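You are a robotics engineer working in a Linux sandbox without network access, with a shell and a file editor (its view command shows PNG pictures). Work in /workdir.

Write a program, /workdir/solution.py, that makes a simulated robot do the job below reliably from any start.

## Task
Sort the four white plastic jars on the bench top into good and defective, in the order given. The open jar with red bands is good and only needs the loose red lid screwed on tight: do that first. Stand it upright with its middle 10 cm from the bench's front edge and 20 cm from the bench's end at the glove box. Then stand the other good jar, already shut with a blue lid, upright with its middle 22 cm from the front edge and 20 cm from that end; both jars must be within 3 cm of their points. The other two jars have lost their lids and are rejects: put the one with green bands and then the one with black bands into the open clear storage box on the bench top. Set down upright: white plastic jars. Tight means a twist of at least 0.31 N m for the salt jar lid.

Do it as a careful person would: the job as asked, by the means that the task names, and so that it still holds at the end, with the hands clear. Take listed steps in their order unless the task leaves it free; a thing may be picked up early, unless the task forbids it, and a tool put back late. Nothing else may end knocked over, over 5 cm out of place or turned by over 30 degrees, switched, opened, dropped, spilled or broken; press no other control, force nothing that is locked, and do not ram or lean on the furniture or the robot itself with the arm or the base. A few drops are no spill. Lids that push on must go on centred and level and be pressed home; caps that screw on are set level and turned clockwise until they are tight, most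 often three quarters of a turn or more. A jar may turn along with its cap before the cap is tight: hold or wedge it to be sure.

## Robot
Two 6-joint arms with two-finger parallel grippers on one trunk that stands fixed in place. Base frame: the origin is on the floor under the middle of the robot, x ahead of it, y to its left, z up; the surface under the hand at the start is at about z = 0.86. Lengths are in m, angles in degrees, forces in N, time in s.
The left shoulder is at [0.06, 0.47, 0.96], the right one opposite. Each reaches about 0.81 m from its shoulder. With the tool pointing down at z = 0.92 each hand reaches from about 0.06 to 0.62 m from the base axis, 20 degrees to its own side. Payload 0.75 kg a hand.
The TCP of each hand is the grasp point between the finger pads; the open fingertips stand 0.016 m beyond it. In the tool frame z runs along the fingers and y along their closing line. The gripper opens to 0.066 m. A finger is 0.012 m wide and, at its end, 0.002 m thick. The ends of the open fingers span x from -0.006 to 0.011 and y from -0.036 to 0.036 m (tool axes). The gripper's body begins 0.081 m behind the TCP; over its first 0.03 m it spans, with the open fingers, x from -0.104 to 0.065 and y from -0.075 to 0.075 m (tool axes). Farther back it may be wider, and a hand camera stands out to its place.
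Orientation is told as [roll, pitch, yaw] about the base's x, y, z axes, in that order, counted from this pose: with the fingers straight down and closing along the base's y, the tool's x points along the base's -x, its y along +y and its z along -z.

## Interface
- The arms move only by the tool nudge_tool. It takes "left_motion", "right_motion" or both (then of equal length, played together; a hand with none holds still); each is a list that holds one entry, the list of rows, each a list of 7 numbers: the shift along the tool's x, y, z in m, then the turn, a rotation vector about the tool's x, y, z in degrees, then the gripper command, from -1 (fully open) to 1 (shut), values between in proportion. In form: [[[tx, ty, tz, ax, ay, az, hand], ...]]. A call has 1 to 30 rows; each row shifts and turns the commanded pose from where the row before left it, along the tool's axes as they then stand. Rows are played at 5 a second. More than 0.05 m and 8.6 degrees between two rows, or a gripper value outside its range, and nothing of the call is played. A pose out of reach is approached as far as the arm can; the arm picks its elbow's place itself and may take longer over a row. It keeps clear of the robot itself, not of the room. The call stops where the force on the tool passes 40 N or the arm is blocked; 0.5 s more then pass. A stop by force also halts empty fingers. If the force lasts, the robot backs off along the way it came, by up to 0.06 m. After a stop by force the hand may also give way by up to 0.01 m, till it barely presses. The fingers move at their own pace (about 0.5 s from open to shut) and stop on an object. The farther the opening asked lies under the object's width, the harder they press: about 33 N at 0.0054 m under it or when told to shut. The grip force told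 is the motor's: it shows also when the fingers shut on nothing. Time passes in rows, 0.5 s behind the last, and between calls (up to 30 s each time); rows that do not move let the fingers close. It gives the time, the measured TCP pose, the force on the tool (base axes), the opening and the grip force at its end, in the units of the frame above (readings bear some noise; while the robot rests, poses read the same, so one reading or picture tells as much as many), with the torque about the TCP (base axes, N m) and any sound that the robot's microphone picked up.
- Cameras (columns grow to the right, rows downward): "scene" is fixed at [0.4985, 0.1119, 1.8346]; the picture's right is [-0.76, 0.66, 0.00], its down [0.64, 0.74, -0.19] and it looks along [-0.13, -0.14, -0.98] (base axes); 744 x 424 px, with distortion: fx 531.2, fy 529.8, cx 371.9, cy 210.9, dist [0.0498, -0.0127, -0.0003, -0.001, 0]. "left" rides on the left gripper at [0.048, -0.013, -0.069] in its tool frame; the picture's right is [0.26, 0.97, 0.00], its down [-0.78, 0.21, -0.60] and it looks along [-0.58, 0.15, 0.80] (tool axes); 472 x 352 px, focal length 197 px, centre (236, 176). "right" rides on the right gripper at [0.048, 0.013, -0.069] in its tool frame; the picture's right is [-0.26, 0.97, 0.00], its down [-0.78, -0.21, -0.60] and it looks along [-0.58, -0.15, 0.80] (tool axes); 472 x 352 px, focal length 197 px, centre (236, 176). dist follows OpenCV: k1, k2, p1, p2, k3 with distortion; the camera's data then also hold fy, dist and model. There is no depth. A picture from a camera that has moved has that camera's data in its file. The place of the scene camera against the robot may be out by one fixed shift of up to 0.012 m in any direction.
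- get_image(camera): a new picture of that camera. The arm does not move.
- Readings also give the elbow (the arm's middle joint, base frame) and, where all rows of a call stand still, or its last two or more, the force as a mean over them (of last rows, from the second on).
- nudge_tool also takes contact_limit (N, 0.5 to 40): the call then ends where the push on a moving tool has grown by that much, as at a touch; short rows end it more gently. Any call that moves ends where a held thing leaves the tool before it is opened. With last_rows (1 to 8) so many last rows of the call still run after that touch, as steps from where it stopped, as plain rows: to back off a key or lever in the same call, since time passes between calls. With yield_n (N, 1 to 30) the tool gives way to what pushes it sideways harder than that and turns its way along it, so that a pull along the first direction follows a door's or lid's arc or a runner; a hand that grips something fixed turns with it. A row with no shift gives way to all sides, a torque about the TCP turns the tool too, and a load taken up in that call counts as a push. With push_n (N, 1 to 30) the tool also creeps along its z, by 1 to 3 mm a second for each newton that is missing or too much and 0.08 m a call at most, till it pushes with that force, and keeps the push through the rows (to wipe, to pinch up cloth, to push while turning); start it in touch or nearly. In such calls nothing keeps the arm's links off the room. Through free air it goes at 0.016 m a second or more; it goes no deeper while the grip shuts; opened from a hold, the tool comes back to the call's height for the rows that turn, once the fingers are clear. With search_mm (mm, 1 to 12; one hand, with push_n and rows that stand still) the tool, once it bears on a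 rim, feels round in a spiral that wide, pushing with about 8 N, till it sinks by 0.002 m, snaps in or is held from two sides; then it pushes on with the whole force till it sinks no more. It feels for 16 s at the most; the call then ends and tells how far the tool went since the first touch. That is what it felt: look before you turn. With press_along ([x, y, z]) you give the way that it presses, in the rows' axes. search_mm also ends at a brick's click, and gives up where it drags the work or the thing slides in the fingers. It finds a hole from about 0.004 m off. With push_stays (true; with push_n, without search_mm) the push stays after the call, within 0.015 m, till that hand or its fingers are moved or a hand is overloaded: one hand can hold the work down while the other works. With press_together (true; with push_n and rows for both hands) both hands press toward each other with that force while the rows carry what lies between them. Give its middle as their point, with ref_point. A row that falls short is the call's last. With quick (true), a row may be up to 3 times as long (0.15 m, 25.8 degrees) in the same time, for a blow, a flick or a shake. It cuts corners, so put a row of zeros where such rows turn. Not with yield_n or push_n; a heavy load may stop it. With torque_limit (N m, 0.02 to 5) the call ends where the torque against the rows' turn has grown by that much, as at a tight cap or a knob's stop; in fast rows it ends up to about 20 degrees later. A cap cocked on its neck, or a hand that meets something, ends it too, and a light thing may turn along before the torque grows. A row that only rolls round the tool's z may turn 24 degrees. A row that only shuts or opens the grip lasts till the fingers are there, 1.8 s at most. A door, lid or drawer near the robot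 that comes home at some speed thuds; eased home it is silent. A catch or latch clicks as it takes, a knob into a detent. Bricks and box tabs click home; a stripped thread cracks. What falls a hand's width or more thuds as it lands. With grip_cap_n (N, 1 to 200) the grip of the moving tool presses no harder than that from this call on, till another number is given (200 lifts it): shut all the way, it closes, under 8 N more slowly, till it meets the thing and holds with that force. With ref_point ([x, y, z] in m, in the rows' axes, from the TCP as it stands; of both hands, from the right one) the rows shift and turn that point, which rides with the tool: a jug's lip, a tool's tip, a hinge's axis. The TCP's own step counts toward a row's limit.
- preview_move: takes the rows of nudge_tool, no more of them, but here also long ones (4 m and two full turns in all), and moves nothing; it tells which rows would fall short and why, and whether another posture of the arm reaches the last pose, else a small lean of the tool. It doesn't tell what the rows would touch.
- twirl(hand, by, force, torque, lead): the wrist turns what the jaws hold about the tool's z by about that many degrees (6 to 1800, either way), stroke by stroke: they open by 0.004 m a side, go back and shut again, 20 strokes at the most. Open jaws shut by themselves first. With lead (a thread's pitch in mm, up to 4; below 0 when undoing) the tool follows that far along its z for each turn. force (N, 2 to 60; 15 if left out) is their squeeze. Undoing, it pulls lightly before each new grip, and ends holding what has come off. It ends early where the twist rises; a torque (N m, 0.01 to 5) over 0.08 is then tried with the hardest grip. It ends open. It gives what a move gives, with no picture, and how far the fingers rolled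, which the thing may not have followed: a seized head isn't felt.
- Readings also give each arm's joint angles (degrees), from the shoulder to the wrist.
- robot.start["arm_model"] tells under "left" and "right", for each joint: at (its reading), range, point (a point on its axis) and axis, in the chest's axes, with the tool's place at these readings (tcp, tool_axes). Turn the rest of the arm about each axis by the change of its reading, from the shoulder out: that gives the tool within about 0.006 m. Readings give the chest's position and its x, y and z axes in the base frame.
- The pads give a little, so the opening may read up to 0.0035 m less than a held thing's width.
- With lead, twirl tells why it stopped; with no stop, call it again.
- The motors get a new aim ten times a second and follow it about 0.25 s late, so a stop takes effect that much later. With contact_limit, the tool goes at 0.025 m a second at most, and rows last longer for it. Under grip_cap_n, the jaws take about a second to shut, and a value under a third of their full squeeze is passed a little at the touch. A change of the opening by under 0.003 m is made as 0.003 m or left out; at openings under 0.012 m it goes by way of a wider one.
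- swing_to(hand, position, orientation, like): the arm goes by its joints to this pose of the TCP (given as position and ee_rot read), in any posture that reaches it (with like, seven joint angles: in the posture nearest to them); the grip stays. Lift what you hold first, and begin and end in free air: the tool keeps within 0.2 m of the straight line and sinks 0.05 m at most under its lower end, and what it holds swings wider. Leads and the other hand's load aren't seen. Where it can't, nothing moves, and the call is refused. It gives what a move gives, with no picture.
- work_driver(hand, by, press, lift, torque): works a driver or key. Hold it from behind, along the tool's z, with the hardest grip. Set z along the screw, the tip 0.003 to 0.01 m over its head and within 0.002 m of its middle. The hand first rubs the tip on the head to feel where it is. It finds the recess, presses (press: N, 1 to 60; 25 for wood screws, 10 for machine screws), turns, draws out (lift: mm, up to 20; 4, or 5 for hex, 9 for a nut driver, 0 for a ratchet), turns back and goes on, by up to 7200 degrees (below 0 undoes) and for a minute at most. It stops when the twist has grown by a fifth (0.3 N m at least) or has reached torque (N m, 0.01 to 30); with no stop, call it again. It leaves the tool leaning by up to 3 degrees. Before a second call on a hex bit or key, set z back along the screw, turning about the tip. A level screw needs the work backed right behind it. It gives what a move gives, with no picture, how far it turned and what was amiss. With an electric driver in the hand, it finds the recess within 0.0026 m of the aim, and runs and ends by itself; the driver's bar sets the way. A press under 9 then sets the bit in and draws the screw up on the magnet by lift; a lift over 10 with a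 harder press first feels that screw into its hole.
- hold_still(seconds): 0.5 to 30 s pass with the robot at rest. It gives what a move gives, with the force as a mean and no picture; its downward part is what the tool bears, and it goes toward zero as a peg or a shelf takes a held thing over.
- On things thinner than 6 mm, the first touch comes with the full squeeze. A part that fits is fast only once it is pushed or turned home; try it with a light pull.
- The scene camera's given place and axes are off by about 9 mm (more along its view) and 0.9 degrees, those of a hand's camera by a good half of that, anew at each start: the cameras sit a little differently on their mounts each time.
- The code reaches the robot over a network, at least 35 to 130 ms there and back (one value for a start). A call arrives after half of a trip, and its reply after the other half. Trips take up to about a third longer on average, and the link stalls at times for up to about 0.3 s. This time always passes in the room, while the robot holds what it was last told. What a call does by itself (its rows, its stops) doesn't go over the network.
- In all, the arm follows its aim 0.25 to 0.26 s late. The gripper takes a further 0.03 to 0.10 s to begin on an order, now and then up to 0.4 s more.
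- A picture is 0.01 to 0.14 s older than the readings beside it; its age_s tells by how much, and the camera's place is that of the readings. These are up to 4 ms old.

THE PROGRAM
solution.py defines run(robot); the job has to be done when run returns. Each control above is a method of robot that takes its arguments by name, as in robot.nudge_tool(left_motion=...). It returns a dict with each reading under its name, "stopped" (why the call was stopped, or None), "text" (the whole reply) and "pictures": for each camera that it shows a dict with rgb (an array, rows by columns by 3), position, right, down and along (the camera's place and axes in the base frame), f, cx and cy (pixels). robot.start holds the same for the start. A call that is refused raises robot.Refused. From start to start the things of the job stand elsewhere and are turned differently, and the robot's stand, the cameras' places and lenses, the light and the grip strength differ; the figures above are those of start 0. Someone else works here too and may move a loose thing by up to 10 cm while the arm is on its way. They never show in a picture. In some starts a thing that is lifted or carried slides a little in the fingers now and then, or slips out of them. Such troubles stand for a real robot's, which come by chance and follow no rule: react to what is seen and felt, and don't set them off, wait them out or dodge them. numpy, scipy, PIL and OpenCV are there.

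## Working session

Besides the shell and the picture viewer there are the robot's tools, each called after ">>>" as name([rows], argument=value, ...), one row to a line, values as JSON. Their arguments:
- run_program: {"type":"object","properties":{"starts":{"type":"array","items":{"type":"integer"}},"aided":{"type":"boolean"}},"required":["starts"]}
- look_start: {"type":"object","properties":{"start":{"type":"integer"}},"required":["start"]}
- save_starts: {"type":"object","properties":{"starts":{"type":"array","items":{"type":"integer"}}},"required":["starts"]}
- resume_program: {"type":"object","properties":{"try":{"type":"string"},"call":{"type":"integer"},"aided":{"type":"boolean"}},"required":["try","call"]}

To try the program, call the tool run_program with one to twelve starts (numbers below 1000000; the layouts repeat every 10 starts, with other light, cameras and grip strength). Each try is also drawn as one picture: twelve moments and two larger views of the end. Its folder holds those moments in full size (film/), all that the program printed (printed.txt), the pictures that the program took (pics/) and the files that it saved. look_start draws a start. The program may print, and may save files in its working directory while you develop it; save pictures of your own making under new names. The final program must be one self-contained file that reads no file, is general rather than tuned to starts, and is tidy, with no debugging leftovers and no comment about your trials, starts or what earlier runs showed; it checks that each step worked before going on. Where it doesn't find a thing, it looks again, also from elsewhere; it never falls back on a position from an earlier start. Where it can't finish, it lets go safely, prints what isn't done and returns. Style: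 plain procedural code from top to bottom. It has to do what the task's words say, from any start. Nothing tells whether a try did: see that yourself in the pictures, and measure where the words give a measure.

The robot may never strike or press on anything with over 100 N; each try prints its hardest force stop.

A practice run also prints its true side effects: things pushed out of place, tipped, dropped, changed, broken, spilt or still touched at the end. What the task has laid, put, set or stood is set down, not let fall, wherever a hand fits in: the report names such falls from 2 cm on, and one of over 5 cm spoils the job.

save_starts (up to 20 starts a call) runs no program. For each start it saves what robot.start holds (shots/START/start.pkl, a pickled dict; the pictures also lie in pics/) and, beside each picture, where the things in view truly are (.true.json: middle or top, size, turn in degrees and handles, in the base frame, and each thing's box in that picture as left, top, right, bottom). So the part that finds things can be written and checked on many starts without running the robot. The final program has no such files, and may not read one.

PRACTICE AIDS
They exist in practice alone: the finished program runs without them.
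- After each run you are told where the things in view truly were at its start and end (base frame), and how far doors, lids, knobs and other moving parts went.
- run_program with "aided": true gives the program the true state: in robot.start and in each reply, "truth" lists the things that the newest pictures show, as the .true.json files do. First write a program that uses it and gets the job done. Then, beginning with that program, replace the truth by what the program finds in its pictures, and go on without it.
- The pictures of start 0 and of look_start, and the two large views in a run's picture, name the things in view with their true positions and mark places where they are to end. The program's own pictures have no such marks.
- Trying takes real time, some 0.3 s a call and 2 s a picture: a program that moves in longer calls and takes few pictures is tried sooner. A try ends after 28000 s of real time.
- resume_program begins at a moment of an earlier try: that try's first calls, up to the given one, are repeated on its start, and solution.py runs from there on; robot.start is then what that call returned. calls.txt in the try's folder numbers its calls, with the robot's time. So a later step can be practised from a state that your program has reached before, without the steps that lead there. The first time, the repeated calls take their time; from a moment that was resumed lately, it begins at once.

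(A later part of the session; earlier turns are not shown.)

```bash
cd /workdir
for s in 101 104 106; do echo == $s; grep -v -E "play|settle|scene" runs/014_start$s/dbg.txt | grep -m1 -B13 -E "Lost\('(black|green)'\)" | cut -c1-230; done; grep -v -E "play|settle|scene" runs/014_start106/dbg.txt | grep -m1 -B9 -E "Lost\('salt'\)" | cut -c1-230
```

```text
== 101
   held black 1.00 [-2.8  0.0 -4.6  0.0 -0.4 -0.0] open 44.8 mid [368.4 -79.3 926.8] tilt 0.8 TRUE [357.0 -81.0 927.0] yaw -105 tilt 0.0
  v054 297.4s right  {'green': 0.23, 'box': 0.7}
  v056 304.2s right held {'black': 0.63}
   held black 0.63 [-3.3  0.2 -5.8 -0.3 -8.3 -0.0] open 44.4 mid [ 327.9 -229.6 1029.3] tilt 8.0 TRUE [ 313.0 -227.0 1029.0] yaw -105 tilt 1.0
  v057 304.2s right  {'box': 0.88}
  v058 308.4s right held {'black': 0.54}
   held black 0.54 [-3.3  0.2 -5.8 -0.3 -8.3 -0.0] open 44.4 mid [ 323.4 -225.6  923.0] tilt 0.2 TRUE [ 309.0 -223.0  924.0] yaw -105 tilt 8.0
  v059 308.4s right  {'green': 0.53, 'box': 0.62}
> back_off 309.8s ['right']
  v060 313.8s right  {'green': 0.68, 'black': 0.41, 'box': 0.92}
   search black old 0.42 new 0.94 [ 324.0 -223.6] [ 322.5 -214.0] 
  v061 313.8s right  {'black': 0.64}
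   wanted black False [ 324.0 -223.6  865.0] change [ 0.0  0.0  0.0] [ 0.0  0.0] TRUE [ 311.0 -215.0  910.0] yaw -106 tilt 0.0
!! put_down Lost('black') 313.8s  r [ 332.4 -238.3 1027.2] q3 102 q6 100 F [  0.0   2.4 -10.0] T [ 21.0 -23.0   0.0] o 66.0 g 0
== 104
   held black 0.98 [ -4.2   0.2  -4.8  -3.7 -14.0  -0.0] open 45.8 mid [ 363.7 -153.4  930.2] tilt 14.2 TRUE [ 350.0 -148.0  930.0] yaw -90 tilt 0.0
  v113 396.2s right  {}
  v115 405.2s right held {'black': 0.56}
   held black 0.56 [ -4.2   0.2  -4.7  -3.7 -14.0  -0.0] open 43.8 mid [ 313.5 -331.5 1030.8] tilt 0.2 TRUE [ 299.0 -325.0 1029.0] yaw -90 tilt 14.0
  v116 405.2s right  {'box': 0.86}
  v117 409.9s right held {'black': 0.79}
   held black 0.79 [-3.0 -0.1 -7.3 -2.9 -5.3 -0.0] open 43.8 mid [ 307.5 -332.0  923.4] tilt 8.9 TRUE [ 298.0 -326.0  924.0] yaw -90 tilt 14.0
  v118 409.9s right  {'box': 0.76}
> back_off 412.1s ['right']
  v119 417.4s right  {'green': 1.0, 'black': 0.22, 'box': 0.96}
   search black old 0.34 new 0.78 [ 312.7 -331.4] [ 304.5 -327.0] 
  v120 417.4s right  {'black': 0.42}
   wanted black False [ 312.7 -331.4  865.0] change [ 0.0  0.0  0.0] [ 0.0  0.0] TRUE [ 298.0 -322.0  910.0] yaw -90 tilt 0.0
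!! put_down Lost('black') 417.4s  r [ 321.3 -334.9 1032.1] q3 107 q6 25 F [ 0.1  1.6 -8.2] T [ 26.0 -33.0  -2.0] o 65.9 g 0
== 106
   search black old 0.00 new 0.45 [ 488.9 -230.7] [ 502.5 -229.5] 
  v152 662.6s right held {'green': 0.72}
   held green 0.72 [ 3.0 -0.1 -6.8 -0.9 -0.7  0.0] open 44.0 mid [ 553.2 -362.9 1035.8] tilt 1.5 TRUE [ 555.0 -357.0 1036.0] yaw -8 tilt 1.0
  v153 662.6s right  {'salt': 0.9, 'blue': 0.95, 'black': 0.55}
  v154 668.4s right held {'green': 0.68}
   held green 0.68 [ 4.1 -0.2 -7.2 -0.6 -1.7 -0.0] open 44.0 mid [ 552.1 -363.6  922.3] tilt 1.0 TRUE [ 552.0 -359.0  923.0] yaw -8 tilt 1.0
  v155 668.4s right  {'black': 0.49}
   search black old 0.22 new 0.35 [ 488.7 -230.6] [ 453.5 -255.0] 
> back_off 670.3s ['right']
  v156 674.7s right  {'green': 0.32, 'black': 0.62}
   search green old 0.47 new 0.61 [ 551.1 -363.5] [ 551.0 -358.5] 
  v157 674.7s right  {'green': 0.56}
   wanted green False [ 551.1 -363.5  865.0] change [ 0.0  0.0  0.0] [ 0.0  0.0] TRUE [ 551.0 -359.0  910.0] yaw -8 tilt 0.0
!! put_down Lost('green') 674.7s  r [ 525.9 -408.2 1012.1] q3 95 q6 -88 F [ 2.6  0.6 -8.3] T [  1.0 -27.0 -29.0] o 66.0 g 0
  v059 209.2s left  {'blue': 0.93, 'green': 0.64}
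   search black old 0.00 new 0.44 [ 488.7 -230.9] [ 502.5 -229.5] 
   search box old 0.26 new 0.40 [ 501.4 -422.3] [ 472.0 -447.3] 
  v061 215.3s left held {'lid': 1.0}
   held lid 1.00 [-0.3 -0.0 -7.8 -0.4  0.9  0.0] open 49.0 mid [ 434.0  122.9  987.6] tilt 0.4 TRUE [ 434.0  129.0  987.0] yaw -51 tilt 1.0
  v062 215.3s left  {'salt': 0.4, 'blue': 0.83, 'green': 0.84}
   search salt old 0.72 new 0.80 [ 433.5  125.0] [ 434.5  123.0] 
  v063 215.3s left  {'salt': 0.47}
   wanted salt False [ 433.5  125.0  860.0] change [-0.0  0.1 -0.0] [ 0.0  0.0] TRUE [ 434.0  131.0  906.0] yaw 161 tilt 0.0
!! put_down Lost('salt') 215.3s  l [  434.2   122.7  1000.9] q3 93 q6 13 F [ 11.7 -11.7   0.9] T [14.0 33.0 -6.0] o 49.0 g 33
```

```bash
cd /workdir && ls && wc -l src/*.py dbg.py && cat build.sh
```

```text
an1.py
an2.py
an3.py
an4.py
an5.py
an6.py
an7.py
an8.py
build.sh
dbg.py
exp.py
kin.py
mont.py
off.py
pics
runs
sheet.py
shots
solution.py
src
start0
t1.py
t2.py
t3.py
t4.py
t5.py
t6.py
t7.py
t8.py
t9.py
tmp
vis0.py
   48 src/a_head.py
  100 src/b_kin.py
  491 src/c_vis.py
   94 src/d_clear.py
   58 src/e_state.py
  152 src/f_move.py
  110 src/g_survey.py
  127 src/h_plan.py
  126 src/i_handle.py
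   91 src/j_cap.py
  102 src/k_job.py
   81 dbg.py
 1580 total
cd /workdir; cat src/*.py $@ > solution.py; python3 -c "import ast;ast.parse(open('solution.py').read())"
```

```bash
cd /workdir && cat src/a_head.py src/b_kin.py
```

```text
"""Sort four jars: cap and stand the two good ones, put the two rejects into the box.

The program fits the outlines of jars, lid, box and its own fingers to its pictures. One least-squares
estimate holds both where the things are and how far arms and cameras are off their readings.
Every step is planned on that estimate, checked by a close look, and checked again when it is done.
Lengths are in metres and angles in radians unless a name or comment says otherwise.
"""
import cv2
import numpy as np
from scipy.ndimage import map_coordinates
from scipy.spatial.transform import Rotation

DEG = np.pi / 180
UP = np.array([0.0, 0.0, 1.0])
HANDS = ("left", "right")
BENCH_Z = 0.86
JARS = ("salt", "blue", "green", "black")
TITLES = {"salt": "the jar with red bands", "blue": "the jar with the blue lid", "green": "the jar with green bands",
          "black": "the jar with black bands", "lid": "the red lid", "box": "the storage box"}

# Shapes: profiles as (radius, height), the box as (half width, half length, height).
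BODY = [(0.0275, 0.0), (0.0301, 0.003), (0.0301, 0.060), (0.0278, 0.066), (0.0235, 0.074)]
NECK = [(0.0227, 0.074), (0.0227, 0.093)]
COLLAR = [(0.0248, 0.0755), (0.0248, 0.078)]
LID = [(0.0254, 0.0), (0.0255, 0.015), (0.0246, 0.016)]
LID_LOOSE, LID_SHUT = 0.083, 0.080
BOX = (0.0745, 0.131, 0.103)
BOX_FLOOR = 0.005
# Each fingertip's outline as the hand camera sees it, in tool axes, with y counted from the gripping face.
FINGERTIPS = np.array([[[-25.7, 12.5, -15], [-1.1, -1.0, 12.9], [7.8, 0.8, 18.0], [14.5, 14.8, -15]],
                       [[-12.1, -3.1, -15], [-1.3, -0.2, 15.7], [8.4, -0.5, 16.6], [15.0, -14.0, -15]]]) / 1000

# The arms: upper arm (ahead, up), forearm, wrist to TCP; joint senses against the model used here.
UPPER_ARM, FOREARM, HAND_LENGTH = (0.05955, 0.3), 0.3, 0.1997
SENSE = {"left": np.array([-1, 1, 1, -1, 1, -1]), "right": np.ones(6)}
REAL_JOINTS = [0, 1, 3, 4, 5, 6]
FINGERS_DOWN = np.diag([-1.0, 1.0, -1.0])
FULL_OPENING = 0.066


class Trouble(Exception):
    """A step that did not work."""


class Lost(Trouble):
    """The named thing is not where it was thought to be."""


# ---------------------------------------------------------------- kinematics

def turn(axis, angle):
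    """Rotation matrices about the axis 0, 1 or 2 for an array of angles."""
    angle = np.asarray(angle, float)
    matrix = np.zeros(angle.shape + (3, 3))
    i, j = (axis + 1) % 3, (axis + 2) % 3
    matrix[..., axis, axis] = 1
    matrix[..., i, i] = matrix[..., j, j] = np.cos(angle)
    matrix[..., j, i] = np.sin(angle)
    matrix[..., i, j] = -np.sin(angle)
    return matrix


def from_vector(vector):
    return Rotation.from_rotvec(vector).as_matrix()


def to_vector(matrix):
    return Rotation.from_matrix(matrix).as_rotvec()


def apply(matrix, vector):
    return (matrix @ np.asarray(vector, float)[..., None])[..., 0]


def wrap(angle):
    return (angle + np.pi) % (2 * np.pi) - np.pi


def length(vector):
    return np.linalg.norm(vector, axis=-1)


def aim(tilt, heading):
    """Tool axes with a level closing line and the fingers tilted from straight down toward the heading."""
    return turn(2, heading) @ turn(1, -np.asarray(tilt)) @ FINGERS_DOWN


def forward(q):
    """TCP, tool axes, wrist and elbow, counted from the shoulder, for an array of joint vectors."""
    waist = turn(2, q[..., 0])
    elbow = waist @ turn(1, q[..., 1]) @ np.array([UPPER_ARM[0], 0, UPPER_ARM[1]])
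    forearm = waist @ turn(1, q[..., 1] + q[..., 2])
    wrist = elbow + FOREARM * forearm[..., 2]
    axes = forearm @ turn(2, q[..., 3]) @ turn(1, q[..., 4]) @ turn(2, q[..., 5])
    return wrist + HAND_LENGTH * axes[..., 2], axes, wrist, elbow


def inverse(tcp, axes, bend):
    """Joint vectors for poses counted from the shoulder; bend is the sign of the wrist's pitch. NaN out of reach."""
    wrist = tcp - HAND_LENGTH * axes[..., 2]
    upper, crook, span = np.hypot(*UPPER_ARM), np.arctan2(*UPPER_ARM), length(wrist)
    with np.errstate(invalid="ignore"):
        at_shoulder = np.arccos((upper ** 2 + span ** 2 - FOREARM ** 2) / (2 * upper * span))
        at_elbow = np.arccos((upper ** 2 + FOREARM ** 2 - span ** 2) / (2 * upper * FOREARM))
    waist = np.arctan2(wrist[..., 1], wrist[..., 0])
    shoulder = np.arctan2(length(wrist[..., :2]), wrist[..., 2]) - at_shoulder - crook
    elbow = np.pi - at_elbow + crook
    rest = np.swapaxes(turn(2, waist) @ turn(1, shoulder + elbow), -1, -2) @ axes
    return np.stack([waist, shoulder, elbow, np.arctan2(bend * rest[..., 1, 2], bend * rest[..., 0, 2]),
                     bend * np.arccos(np.clip(rest[..., 2, 2], -1, 1)),
                     np.arctan2(bend * rest[..., 2, 1], -bend * rest[..., 2, 0])], axis=-1)


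def joints_near(tcp, axes, guess):
    """The joint vector next to the guess that gives this pose; it also works with a straight wrist."""
    q = np.array(guess, float)
    for _ in range(4):
        tcps, frames = forward(q + 1e-5 * np.eye(7, 6, -1))[:2]
        slope = np.c_[tcps[1:] - tcps[0], 0.2 * to_vector(frames[1:] @ frames[0].T)].T / 1e-5
        error = np.r_[tcp - tcps[0], 0.2 * to_vector(axes @ frames[0].T)]
        q += np.linalg.solve(slope.T @ slope + 1e-4 * np.eye(6), slope.T @ error)
    return q


def arm_errors(world, hand):
    """The 18 estimated errors of an arm: joint zeros, base shift, base turn, camera shift, camera turn."""
    return world["x"][world["slot"][hand]]


def true_tool(world, hand, q, errors=None):
    """Where the TCP, the tool's axes, the wrist and the elbow truly are at the read joint angles q."""
    errors = arm_errors(world, hand) if errors is None else errors
    tcp, axes, wrist, elbow = forward(q + errors[..., :6])
    lean, origin = from_vector(errors[..., 9:12]), world["shoulder"][hand] + errors[..., 6:9]
    return origin + apply(lean, tcp), lean @ axes, origin + apply(lean, wrist), origin + apply(lean, elbow)


def true_joints(world, hand, tcp, axes, bend):
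    """The joint readings at which the tool truly has this pose."""
    errors = arm_errors(world, hand)
    lean = from_vector(errors[9:12])
    return wrap(inverse((tcp - world["shoulder"][hand] - errors[6:9]) @ lean, lean.T @ axes, bend) - errors[:6])


def tool_now(world, hand):
    return true_tool(world, hand, world["q"][hand])[:2]
```

```bash
cd /workdir && cat src/c_vis.py
```

```text
# ---------------------------------------------------------------- the estimate

def add_unknowns(world, name, value, spread):
    """Gives the name a fresh set of unknowns; what was measured under its earlier set stays as it is."""
    count = len(world["x"])
    world["slot"][name] = np.arange(count, count + len(value))
    world["x"] = np.r_[world["x"], value]
    world["prior"] = np.r_[world["prior"], value]
    world["spread"] = np.r_[world["spread"], spread]


def in_box(world, places, margin=0.0):
    if "box" not in world["slot"]:
        return np.zeros(np.shape(places)[:-1], bool)
    origin, axes = pose_in(world, world["slot"]["box"])
    return (np.abs((places[..., :2] - origin[:2]) @ axes[:2, :2]) < np.array(BOX[:2]) + margin).all(axis=-1)


def standing_at(world, place):
    """The foot of a thing that stands at the place (x, y), on the bench or in the box."""
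    return np.r_[place[:2], BENCH_Z + BOX_FLOOR * in_box(world, place)]


def note_place(world, name, place, spread=0.01, gripped=False):
    """Notes a thing as standing upright near the place (x, y), the box with its yaw as a third number.
    A gripped jar may lean a little."""
    if name == "box":
        add_unknowns(world, name, [place[0], place[1], BENCH_Z, 0, 0, place[2]], [spread, spread, 1e-5, 1e-5, 1e-5, 6 * spread])
    else:
        add_unknowns(world, name, np.r_[standing_at(world, place), 0, 0, 0], np.r_[spread, spread, 1e-5 + gripped * np.array([0.001, 0.03, 0.03, 0])])


def pose_in(world, slot):
    return world["x"][slot[:3]], from_vector(world["x"][slot[3:]])


def place_of(world, name):
    return world["x"][world["slot"][name][:3]]


def spot_of(world, name):
    """The thing's x, y and yaw."""
    return world["x"][world["slot"][name][[0, 1, 5]]]


def things(world):
    return [name for name in JARS + ("lid", "box") if name in world["slot"]]


def camera_pose(world, view, errors=None):
    """The view's camera in the base frame. A view with a frame is told from the TCP, with that frame as the tool's axes."""
    camera = view["camera"]
    errors = world["x"][world["slot"][camera]] if errors is None else errors
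    place, axes = world["mount"][camera]
    place, axes = place + errors[..., -6:-3], from_vector(errors[..., -3:]) @ axes
    if camera == "scene":
        return place, axes
    tcp, tool = (0, view["frame"]) if "frame" in view else true_tool(world, camera, view["q"], errors)[:2]
    return tcp + apply(tool, place), tool @ axes


def project(view, pose, points):
    """Pixels and depths of the points."""
    local = (points - pose[0]) @ pose[1]
    depth = local[..., 2]
    x, y = local[..., 0] / np.maximum(depth, 1e-3), local[..., 1] / np.maximum(depth, 1e-3)
    if view["dist"] is not None:
        k1, k2, p1, p2, k3 = view["dist"]
        r2 = np.minimum(x * x + y * y, 1.5)
        gain = 1 + r2 * (k1 + r2 * (k2 + r2 * k3))
        x, y = x * gain + 2 * p1 * x * y + p2 * (r2 + 2 * x * x), y * gain + p1 * (r2 + 2 * y * y) + 2 * p2 * x * y
    return np.stack([x, y], axis=-1) * view["focal"] + view["centre"], depth


def linearise(world, view, edges):
    """Pixels of the edges' model points, the unknowns that they hang on, and their slopes by those unknowns
    and by a small shift and turn of the camera."""
    own = world["slot"][view["camera"]]
    places, frames = camera_pose(world, view, world["x"][own] + 1e-5 * np.eye(len(own) + 1, len(own), -1))
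    chain = np.c_[places[1:] - places[0], to_vector(frames[1:] @ frames[0].T)].T / 1e-5
    pose = places[0], frames[0]
    unknowns = np.concatenate([own] + [edge["slot"] for edge in edges])
    pixels, by_unknown, by_camera = [], [], []
    for number, edge in enumerate(edges):
        origin, axes = pose_in(world, edge["slot"])
        arms = edge["points"] @ axes.T
        local = (origin + arms - pose[0]) @ pose[1]
        across = pose[1].T[:2] - (local[:, :2] / local[:, 2:])[..., None] * pose[1][:, 2]
        by_point = across * view["focal"][:, None] / local[:, 2, None, None]
        camera = -np.concatenate([by_point, np.cross((origin + arms - pose[0])[:, None], by_point)], axis=2)
        slope = np.zeros((len(arms), 2, len(unknowns)))
        slope[..., :len(own)] = camera @ chain
        first = len(own) + 6 * number
        slope[..., first:first + 6] = np.concatenate([by_point, np.cross(arms[:, None], by_point)], axis=2)
        pixels.append(project(view, pose, origin + arms)[0])
        by_unknown.append(slope)
        by_camera.append(camera)
    return np.concatenate(pixels), unknowns, np.concatenate(by_unknown), np.concatenate(by_camera)


def evidence(world, view, edges, tolerance=0.6):
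    """What the edges measured in one view say about the unknowns, as a matrix and vector of normal equations."""
    matrix, vector = np.zeros((len(world["x"]),) * 2), np.zeros(len(world["x"]))
    if not edges:
        return matrix, vector
    pixels, unknowns, slope, by_camera = linearise(world, view, edges)
    normals, found, trust = (np.concatenate([edge[key] for edge in edges]) for key in ("normals", "found", "trust"))
    miss = ((found - pixels) * normals).sum(axis=1)
    rows = (normals[..., None] * np.concatenate([slope, by_camera], axis=2)).sum(axis=1)
    weight = trust / (1 + (miss / tolerance) ** 2)
    full, side = rows.T @ (rows * weight[:, None]), rows.T @ (weight * miss)
    wobble = np.r_[[3e-4] * 3, [1e-3] * 3] * (0.3 if "frame" in view or view["camera"] == "scene" else 1)
    share = full[:-6, -6:] @ np.linalg.inv(full[-6:, -6:] + np.diag(wobble ** -2))
    np.add.at(matrix, np.ix_(unknowns, unknowns), full[:-6, :-6] - share @ full[-6:, :-6])
    np.add.at(vector, unknowns, side[:-6] - share @ side[-6:])
    return matrix, vector


def knowledge(world):
    """The normal equations of the priors and of all views taken in so far."""
    matrix, vector = np.diag(world["spread"] ** -2), (world["prior"] - world["x"]) / world["spread"] ** 2
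    for view, edges in world["seen"]:
        more = evidence(world, view, edges)
        matrix, vector = matrix + more[0], vector + more[1]
    return matrix, vector


# ---------------------------------------------------------------- outlines in pictures

def make_view(world, camera, picture):
    """A picture with its camera's data and the colour channels that the things stand out in."""
    rgb = np.asarray(picture["rgb"], np.float32)
    red, green, blue = rgb[..., 0], rgb[..., 1], rgb[..., 2]
    total = red + green + blue + 30
    white = np.log(total)
    groove = cv2.morphologyEx(white, cv2.MORPH_BLACKHAT, np.ones((5, 5) if camera == "scene" else (9, 9)))
    colour = (rgb.max(axis=2) - rgb.min(axis=2)) / total
    cool = 6 * (blue - (red + green) / 2) / total
    view = {"camera": camera, "dist": picture.get("dist"), "size": np.array(white.shape[::-1]),
            "focal": np.array([picture["f"], picture.get("fy", picture["f"])]),
            "centre": np.array([picture["cx"], picture["cy"]]) - 0.5,
            "channels": {"white": white, "collar": white, "dark": -np.log(np.minimum(total, 360) + 45), "bench": cool, "box": 0.6 * white - 1.2 * cool,
                         "red": np.maximum(red - np.maximum(green, blue), 0) / 80, "blue": np.maximum(blue - red, 0) / 80,
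                         "green": np.maximum(green - np.maximum(red, blue), 0) / 30,
                         "black": 2 * groove * np.clip(1.5 - 12 * colour, 0, 1)},
            "hidden": np.pad(np.zeros(np.array(white.shape) - 8, np.uint8), 4, constant_values=1)}
    if camera != "scene":
        place, axes = world["mount"][camera]
        tool = Rotation.from_matrix(np.c_[picture["right"], picture["down"], picture["along"]]).as_matrix() @ axes.T
        view["q"] = joints_near(picture["position"] - tool @ place - world["shoulder"][camera], tool, world["q"][camera])
        view["opening"] = world["opening"][camera]
    hide_robot(world, view)
    mark_pale(world, view)
    return view


def cover(mask, pixels):
    cv2.fillConvexPoly(mask, cv2.convexHull(np.clip(pixels, -2000, 2000).astype(np.int32)), 1)


def mark_pale(world, view):
    """Marks where a white jar may be darker than what lies behind it: in front of the box, and of what is beyond the bench."""
    pose = camera_pose(world, view)
    pixels = np.stack(np.meshgrid(*map(np.arange, view["size"])), axis=-1)
    rays = ((pixels - view["centre"]) / view["focal"]) @ pose[1].T[:2] + pose[1][:, 2]
    view["pale"] = (-rays[..., 2] < 0.3 * length(rays[..., :2])).astype(np.uint8)
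    if "box" in world["slot"]:
        origin, axes = pose_in(world, world["slot"]["box"])
        pixels, depths = project(view, pose, origin + solids(world, "box")[0][0] @ axes.T)
        if (depths > 0.01).sum() > 2:
            cover(view["pale"], pixels[depths > 0.01])


def fingertips(opening):
    return FINGERTIPS + np.array([1, -1])[:, None, None] * np.array([0, opening / 2, 0])


def hide_robot(world, view):
    """Marks the pixels that the arms and the camera's own fingers cover."""
    pose = camera_pose(world, view)
    for hand in HANDS:
        centres, radii = arm_spheres(world, hand, world["q"][hand], world["opening"][hand])
        if hand == view["camera"]:
            centres, radii = centres[FINGER_ROOTS], radii[FINGER_ROOTS]
        pixels, depths = project(view, pose, centres)
        for pixel, depth, radius in zip(pixels, depths, radii):
            if depth > 0.03 and length(pixel - view["centre"]) < 600:
                cv2.circle(view["hidden"], tuple(int(v) for v in pixel), int(view["focal"][0] * radius / depth) + 2, 1, -1)
    if view["camera"] != "scene":
        mount = camera_pose(world, dict(view, frame=np.eye(3)))
        for tip in fingertips(view["opening"]):
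            a, b, c, d = project(view, mount, tip)[0]
            corners = np.array([b + 900 * (a - b) / length(a - b), b, c, c + 900 * (d - c) / length(d - c)]).astype(np.int32)
            cv2.fillPoly(view["hidden"], [corners], 1)
            cv2.polylines(view["hidden"], [corners], False, 1, 7)


def sample(image, pixels):
    return map_coordinates(image, [pixels[..., 1], pixels[..., 0]], order=1, mode="nearest")


def pixel_index(view, pixels):
    columns, rows = (np.clip(pixels[..., k] + 0.5, 0, view["size"][k] - 1).astype(np.int32) for k in (0, 1))
    return rows * int(view["size"][0]) + columns


def in_sight(view, pixels):
    return view["hidden"].take(pixel_index(view, pixels)) == 0


def lathe(profile, count, lift=0.0):
    angles = np.arange(count) * 2 * np.pi / count
    return np.concatenate([np.c_[r * np.cos(angles), r * np.sin(angles), np.full(count, z + lift)] for r, z in profile])


def solids(world, name, count=72):
    """A thing as convex parts: their corner points and the channel that shows their outline."""
    if name == "box":
        corner = lathe([(0.012, 0)], count // 3)
        rim = corner + np.sign(corner + 1e-9) * [BOX[0] - 0.012, BOX[1] - 0.012, 0]
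        return [(np.r_[rim * 0.985, rim + BOX[2] * UP], "box")]
    if name == "lid":
        return [(lathe(LID, count), "red")]
    if name in world["lids"]:
        return [(lathe(BODY, count), "white"), (lathe(LID, count, world["lids"][name]), "red" if name == "salt" else name)]
    return [(lathe(BODY, count), "white"), (lathe(NECK, count), "white"), (lathe(COLLAR, count), None)]


def outward(pixels, middle):
    along = np.gradient(pixels, axis=0)
    normals = np.c_[along[:, 1], -along[:, 0]] / (length(along)[:, None] + 1e-9)
    return normals * np.sign(((pixels - middle) * normals).sum())


def finger_edges(world, view):
    pose, edges = camera_pose(world, view), []
    for tip in fingertips(view["opening"]):
        for start, end, share in zip(tip, tip[1:], (np.linspace(0, 0.9, 16), np.linspace(0.25, 0.75, 6), np.linspace(0.1, 1, 16))):
            points = start + share[:, None] * (end - start)
            pixels = project(view, pose, points)[0]
            edges.append({"name": "fingers", "slot": world["slot"]["fingers"], "channel": "dark", "points": points, "depth": 1.0,
                          "pixels": pixels, "normals": outward(pixels, project(view, pose, tip.mean(axis=0))[0])})
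    return edges


def collar_edges(view, pose, origin, axes):
    """The upper and the lower edge of the near half of an open jar's dark collar, if it is wide enough to show them."""
    toward = (pose[0] - origin) @ axes
    ways = turn(2, np.arctan2(toward[1], toward[0]) + np.linspace(-70, 70, 20) * DEG)[..., 0]
    points = np.array([NECK[0][0] * ways + COLLAR[1][1] * UP, COLLAR[0][0] * ways + COLLAR[0][1] * UP])
    pixels = project(view, pose, origin + points @ axes.T)[0]
    if length(pixels[1, 10] - pixels[0, 10]) < 2.4:
        return []
    middle = project(view, pose, origin + 0.09 * axes[:, 2])[0]
    return [{"channel": "collar", "points": points[k], "pixels": pixels[k], "normals": sign * outward(pixels[k], middle)}
            for k, sign in enumerate((1, -1))]


def outlines(world, view, names):
    """Points along the things' visible edges, as the estimate expects them in this view."""
    if names == ["fingers"]:
        return finger_edges(world, view)
    pose, parts, collars = camera_pose(world, view), [], []
    pivot = view.get("pivot", 0) * UP
    for name in (names if "frame" in view else things(world)):
        slot = world["slot"]["held" if "frame" in view else name]
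        origin, axes = pose_in(world, slot)
        origin = origin - axes @ pivot
        for corners, channel in solids(world, name):
            pixels, depths = project(view, pose, origin + corners @ axes.T)
            if depths.min() < 0.02:
                continue
            loop = cv2.convexHull(pixels.astype(np.float32), returnPoints=False)[:, 0]
            loop = np.r_[loop, loop[0]]
            way = np.r_[0, np.cumsum(length(np.diff(pixels[loop], axis=0)))]
            stops = np.linspace(0, way[-1], int(np.clip(way[-1] / 2.5, 12, 140)), endpoint=False)
            points = np.stack([np.interp(stops, way, corners[loop, k]) for k in range(3)], axis=1)
            pixels = project(view, pose, origin + points @ axes.T)[0]
            parts.append({"name": name, "slot": slot, "channel": channel, "points": points, "pixels": pixels,
                          "normals": outward(pixels, pixels.mean(axis=0)), "depth": depths.mean()})
            if channel is None:
                collars += [dict(parts[-1], **edge) for edge in collar_edges(view, pose, origin, axes)]
    edges = []
    for part in parts + collars:
        if part["name"] not in names or part["channel"] is None:
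            continue
        keep = in_sight(view, part["pixels"])
        on_top = part["channel"] in ("collar", "red", "blue")
        if on_top and part["name"] in world["lids"]:
            keep &= part["points"][:, 2] > world["lids"][part["name"]] + 0.0003
        for other in parts:
            if other["name"] == part["name"]:
                hides = other is not part and not on_top
            elif other["name"] == "box" and part["channel"] == "collar":
                hides = False
            else:
                hides = other["depth"] < part["depth"] or not (on_top or other["name"] in ("box", "lid"))
            if hides:
                keep &= ((part["pixels"][:, None] - other["pixels"]) * other["normals"]).sum(axis=2).max(axis=1) > 1.5
        if keep.any():
            edges.append(dict(part, points=part["points"][keep] - pivot, pixels=part["pixels"][keep], normals=part["normals"][keep]))
    return edges


def either_way(view, channel, pixels, drop):
    """Before a pale background, a white outline may also be a step up."""
    if channel != "white":
        return drop
    return np.maximum(drop, -0.7 * drop, where=view["pale"].take(pixel_index(view, pixels)) > 0, out=drop)


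def measure(view, edges, reach):
    """Looks across each outline point, up to reach pixels either way, for the step from thing to background."""
    steps = np.arange(-reach - 1, reach + 1.01, 0.5)
    middles = (steps[:-3] + steps[3:]) / 2
    for edge in edges:
        lines = edge["pixels"][:, None] + edge["normals"][:, None] * steps[:, None]
        sideways = (edge["normals"][:, ::-1] * [-1, 1])[:, None]
        values = sum(sample(view["channels"][edge["channel"]], lines + k * sideways) for k in (-1, 0, 1)) / 3
        drop = either_way(view, edge["channel"], edge["pixels"][:, None], values[:, :-3] - values[:, 3:])
        best = np.clip((drop * np.exp(-0.35 * (middles / reach) ** 2)).argmax(axis=1), 1, len(middles) - 2)
        before, peak, after = (drop[np.arange(len(best)), best + k] for k in (-1, 0, 1))
        offset = middles[best] + 0.5 * np.clip(0.5 * (before - after) / np.minimum(before - 2 * peak + after, -1e-6), -1, 1)
        edge["found"] = edge["pixels"] + edge["normals"] * offset[:, None]
        edge["trust"] = np.clip(peak / 0.15, 0, 1) * (0.3 if edge["name"] == "box" else 1)
        slack = 1.5 if edge["name"] == "box" else np.clip(0.0006 * view["focal"][0] / edge["depth"], 0.9, 1.5)
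        edge["good"] = (np.abs(offset) < slack) & (peak > 0.06)
    return edges


def contrast(view, channel, pixels, normals, blur):
    """How clearly the channel falls outward at the pixels, from -0.5 to 1."""
    if (channel, blur) not in view["channels"]:
        smooth = cv2.GaussianBlur(view["channels"][channel], (0, 0), blur)
        view["channels"][channel, blur] = [np.pad(slope[1:-1, 1:-1], 1) * blur for slope in np.gradient(smooth)]
    down, right = (slope.take(pixel_index(view, pixels)) for slope in view["channels"][channel, blur])
    return np.clip(either_way(view, channel, pixels, (right * normals[..., 0] + down * normals[..., 1]) / -0.08), -0.5, 1)


def rough_fit(world, view, names, covariance):
    """Tries many draws from the estimate's uncertainty and moves the estimate to the one that suits the view best."""
    edges = outlines(world, view, names)
    if not edges:
        return
    pixels, unknowns, slope, _ = linearise(world, view, edges)
    root = np.linalg.cholesky(covariance)
    shifts = slope.reshape(-1, len(unknowns)) @ root[unknowns]
    basis, sizes, ways = np.linalg.svd(shifts / np.sqrt(len(pixels)), full_matrices=False)
    loose = sizes > 0.7
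    if not loose.any():
        return
    shifts = (basis[:, loose] * sizes[loose] * np.sqrt(len(pixels))).T
    ends = np.cumsum([0] + [len(edge["points"]) for edge in edges])
    random = np.random.default_rng(0)
    best = np.zeros((1, loose.sum()))
    for width, blur in ((None, 4), (6, 4), (3, 2), (1.5, 2)):
        scatter = 1.3 if width is None else np.minimum(width / sizes[loose], 0.8)
        draws = np.r_[best, best[random.integers(len(best), size=2500)] + scatter * random.normal(size=(2500, loose.sum()))]
        moved = pixels + (draws @ shifts).reshape(len(draws), -1, 2)
        score = sum(contrast(view, edge["channel"], moved[:, a:b], edge["normals"], blur).sum(axis=1) * (3 if edge["channel"] == "collar" else 1)
                    for edge, a, b in zip(edges, ends, ends[1:])) / len(pixels) - 0.004 * (draws ** 2).sum(axis=1)
        best = draws[np.argsort(-score)[:12]]
    world["x"] = world["x"] + root @ ways[loose].T @ best[0]


def take_in(world, view, names):
    """Fits the named things to the view and keeps the edges of those that fit well in the estimate.
    Returns for each thing in sight the share of its outline, or of its collar, that was found."""
    matrix, vector = knowledge(world)
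    start = world["x"].copy()
    shares, trusted = {}, list(names)
    for _ in range(2):
        rough_fit(world, view, trusted, np.linalg.inv(matrix))
        for reach in (6, 4, 3, 2, 2):
            edges = measure(view, outlines(world, view, trusted), reach)
            for _ in range(2):
                more = evidence(world, view, edges, reach / 3)
                world["x"] = world["x"] + np.linalg.solve(matrix + more[0], vector + more[1] - matrix @ (world["x"] - start))
        edges = measure(view, outlines(world, view, trusted), 2)
        for name in trusted:
            goods = [np.concatenate([edge["good"] for edge in edges if edge["name"] == name and (edge["channel"] == "collar") == collar] + [[]])
                     for collar in (False, True)]
            found = [good.mean() ** power for good, power in zip(goods, (1, 2)) if len(good) >= 20]
            if found:
                shares[name] = max(found)
        fitting = [name for name in trusted if shares.get(name, 0) > 0.5]
        if fitting and not any(name in shares and name not in fitting for name in trusted):
            bare = {key: value for key, value in view.items() if key not in ("channels", "hidden", "pale")}
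            world["seen"].append((bare, [edge for edge in edges if edge["name"] in fitting]))
            return shares
        world["x"], trusted = start.copy(), fitting
        if not trusted:
            break
    return shares


# ---------------------------------------------------------------- searching for things

def likeness(world, view, name, places):
    """For an array of places (x, y, yaw): how well the thing would fit the view there, and how much of it is in sight."""
    pose = camera_pose(world, view)
    origins = np.c_[places[:, :2], np.full(len(places), BENCH_Z)][:, None]
    parts = solids(world, name, 18)
    corners = np.concatenate([points for points, channel in parts if channel == parts[0][1]])
    pixels, depths = project(view, pose, origins + corners @ np.swapaxes(turn(2, places[:, 2]), 1, 2))
    ways = lathe([(1, 0)], 20)[:, :2]
    hull = np.take_along_axis(pixels, (pixels @ ways.T).argmax(axis=1)[..., None], axis=1)
    sides = np.roll(hull, -1, axis=1) - hull
    weights = length(sides)[..., None]
    normals = (sides[..., ::-1] * [1, -1] / (weights + 1e-9))[:, :, None]
    count = 8 if name == "box" else 2
    points = hull[:, :, None] + sides[:, :, None] * ((np.arange(count) + 0.5) / count)[:, None]
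    weights = weights * in_sight(view, points) / (weights.sum(axis=1, keepdims=True) * count + 1e-9)
    weights = weights * (depths.min(axis=1) > 0.03)[:, None, None]
    blur = (1.5 if view["camera"] == "scene" else 2) * (2 if name == "box" else 1)
    score = (contrast(view, parts[0][1], points, normals, blur) * weights).sum(axis=(1, 2))
    sight = weights.sum(axis=(1, 2))
    if name != "box":
        channel = "red" if name in ("salt", "lid") else name
        ring = (0.015, 0.016) if name == "lid" else (0.015, 0.096) if name in world["lids"] else (0.0245, 0.077)
        marks = project(view, pose, origins + lathe([ring], 16))[0]
        tint = np.clip(sample(cv2.dilate(view["channels"][channel], np.ones((3, 3))), marks) / 0.5, 0, 1) * in_sight(view, marks)
        tint = np.sort(tint, axis=1)[:, 5 if ring[0] > 0.02 else 0:].mean(axis=1)
        score = np.sqrt(np.maximum(score, 0) * tint) * (depths.min(axis=1) > 0.03)
    return score, sight


def suitability(world, views, name, places):
    score, sight = np.sum([likeness(world, view, name, places) for view in views], axis=0)
    return score / np.maximum(sight, 0.35 * len(views) + 0.45)


def from_corner(world, places):
    """The places counted from the bench's corner: away from the front edge, and toward the glove box."""
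    return (places[..., :2] - world["corner"][:2]) @ turn(2, world["corner"][2])[:2, :2]


def to_base(world, offsets):
    return world["corner"][:2] + np.asarray(offsets) @ turn(2, world["corner"][2])[:2, :2].T


def search(world, views, name, near=None):
    """The place (x, y, yaw) within the arms' reach where the thing suits the views best, and its score."""
    step = 0.016 if name == "box" else 0.006
    yaws = np.arange(0, np.pi, 10 * DEG) if name == "box" else [0.0]
    places = np.stack(np.meshgrid(np.arange(0.2, 0.8, step), np.arange(-0.65, 0.6, step), yaws), axis=-1).reshape(-1, 3)
    keep = np.min([length(places[:, :2] - world["shoulder"][hand][:2]) for hand in HANDS], axis=0) < 0.83
    if world["corner"] is not None:
        depth, across = from_corner(world, places).T
        keep &= (depth > 0.01) & (depth < 0.5) & (across < 0)
    if near is not None:
        keep &= length(places[:, :2] - near[:2]) < 0.13
    places = places[keep]
    inner = np.array([(x, y, 0) for x in (-0.05, 0, 0.05) for y in (-0.1, -0.05, 0, 0.05, 0.1)] if name == "box" else [(0, 0, 0)])
    inner = np.c_[places[:, :2], np.full(len(places), BENCH_Z + 0.01)][:, None] + inner @ np.swapaxes(turn(2, places[:, 2]), 1, 2)
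    places = places[room_gaps(world, inner, 0.012, (name,)).min(axis=1) > 0]
    for step in (step, step / 3, step / 9):
        score = np.concatenate([suitability(world, views, name, some) for some in np.array_split(places, len(places) // 4000 + 1)])
        best = places[np.argsort(-score)[:12]]
        around = np.stack(np.meshgrid(*[np.linspace(-0.5, 0.5, 5) * step] * 2, np.linspace(-5, 5, 5) * step if name == "box" else [0.0]), axis=-1)
        places = (best[:, None] + around.reshape(-1, 3)).reshape(-1, 3)
    return best[0], score.max()


def edge_score(world, views, points, inward):
    """For arrays of lines on the bench top: how clearly bench lies on their inward side and floor on the other."""
    score = sight = 0
    for view in views:
        pose = camera_pose(world, view)
        lines = points - 0.02 * UP * (((points - pose[0]) * inward).sum(axis=-1, keepdims=True) > 0)
        (inner, depths), (outer, _) = project(view, pose, lines + 0.004 * inward), project(view, pose, lines - 0.004 * inward)
        seen = in_sight(view, inner) & in_sight(view, outer) & (depths > 0.05)
        tint = cv2.GaussianBlur(view["channels"]["bench"], (0, 0), 0.8)
        score = score + (np.clip((sample(tint, inner) - sample(tint, outer)) / 0.2, -1, 1) * seen).sum(axis=-1)
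        sight = sight + seen.sum(axis=-1)
    return score / np.maximum(sight, 0.5 * points.shape[-2])


def find_corner(world, views):
    """The bench's corner at the glove box as (x, y, yaw), and the score of the less clear of its two edges."""
    fronts, yaws = (grid.ravel() for grid in np.meshgrid(np.arange(0.15, 0.55, 0.002), np.arange(-10, 10.1, 0.5) * DEG))
    frames = turn(2, yaws)
    origins = np.c_[fronts, np.zeros(len(fronts)), np.full(len(fronts), BENCH_Z)]
    lines = origins[:, None] + np.linspace(-0.6, 0.4, 80)[:, None] * frames[:, None, :, 1]
    front_score = edge_score(world, views, lines, frames[:, None, :, 0])
    origin, frame = origins[front_score.argmax()], frames[front_score.argmax()]
    corners = origin + np.arange(0.1, 0.85, 0.002)[:, None] * frame[:, 1]
    end_score = edge_score(world, views, corners[:, None] + np.linspace(0.01, 0.28, 60)[:, None] * frame[:, 0], -frame[:, 1])
    return np.r_[corners[end_score.argmax(), :2], yaws[front_score.argmax()]], min(front_score.max(), end_score.max())
```

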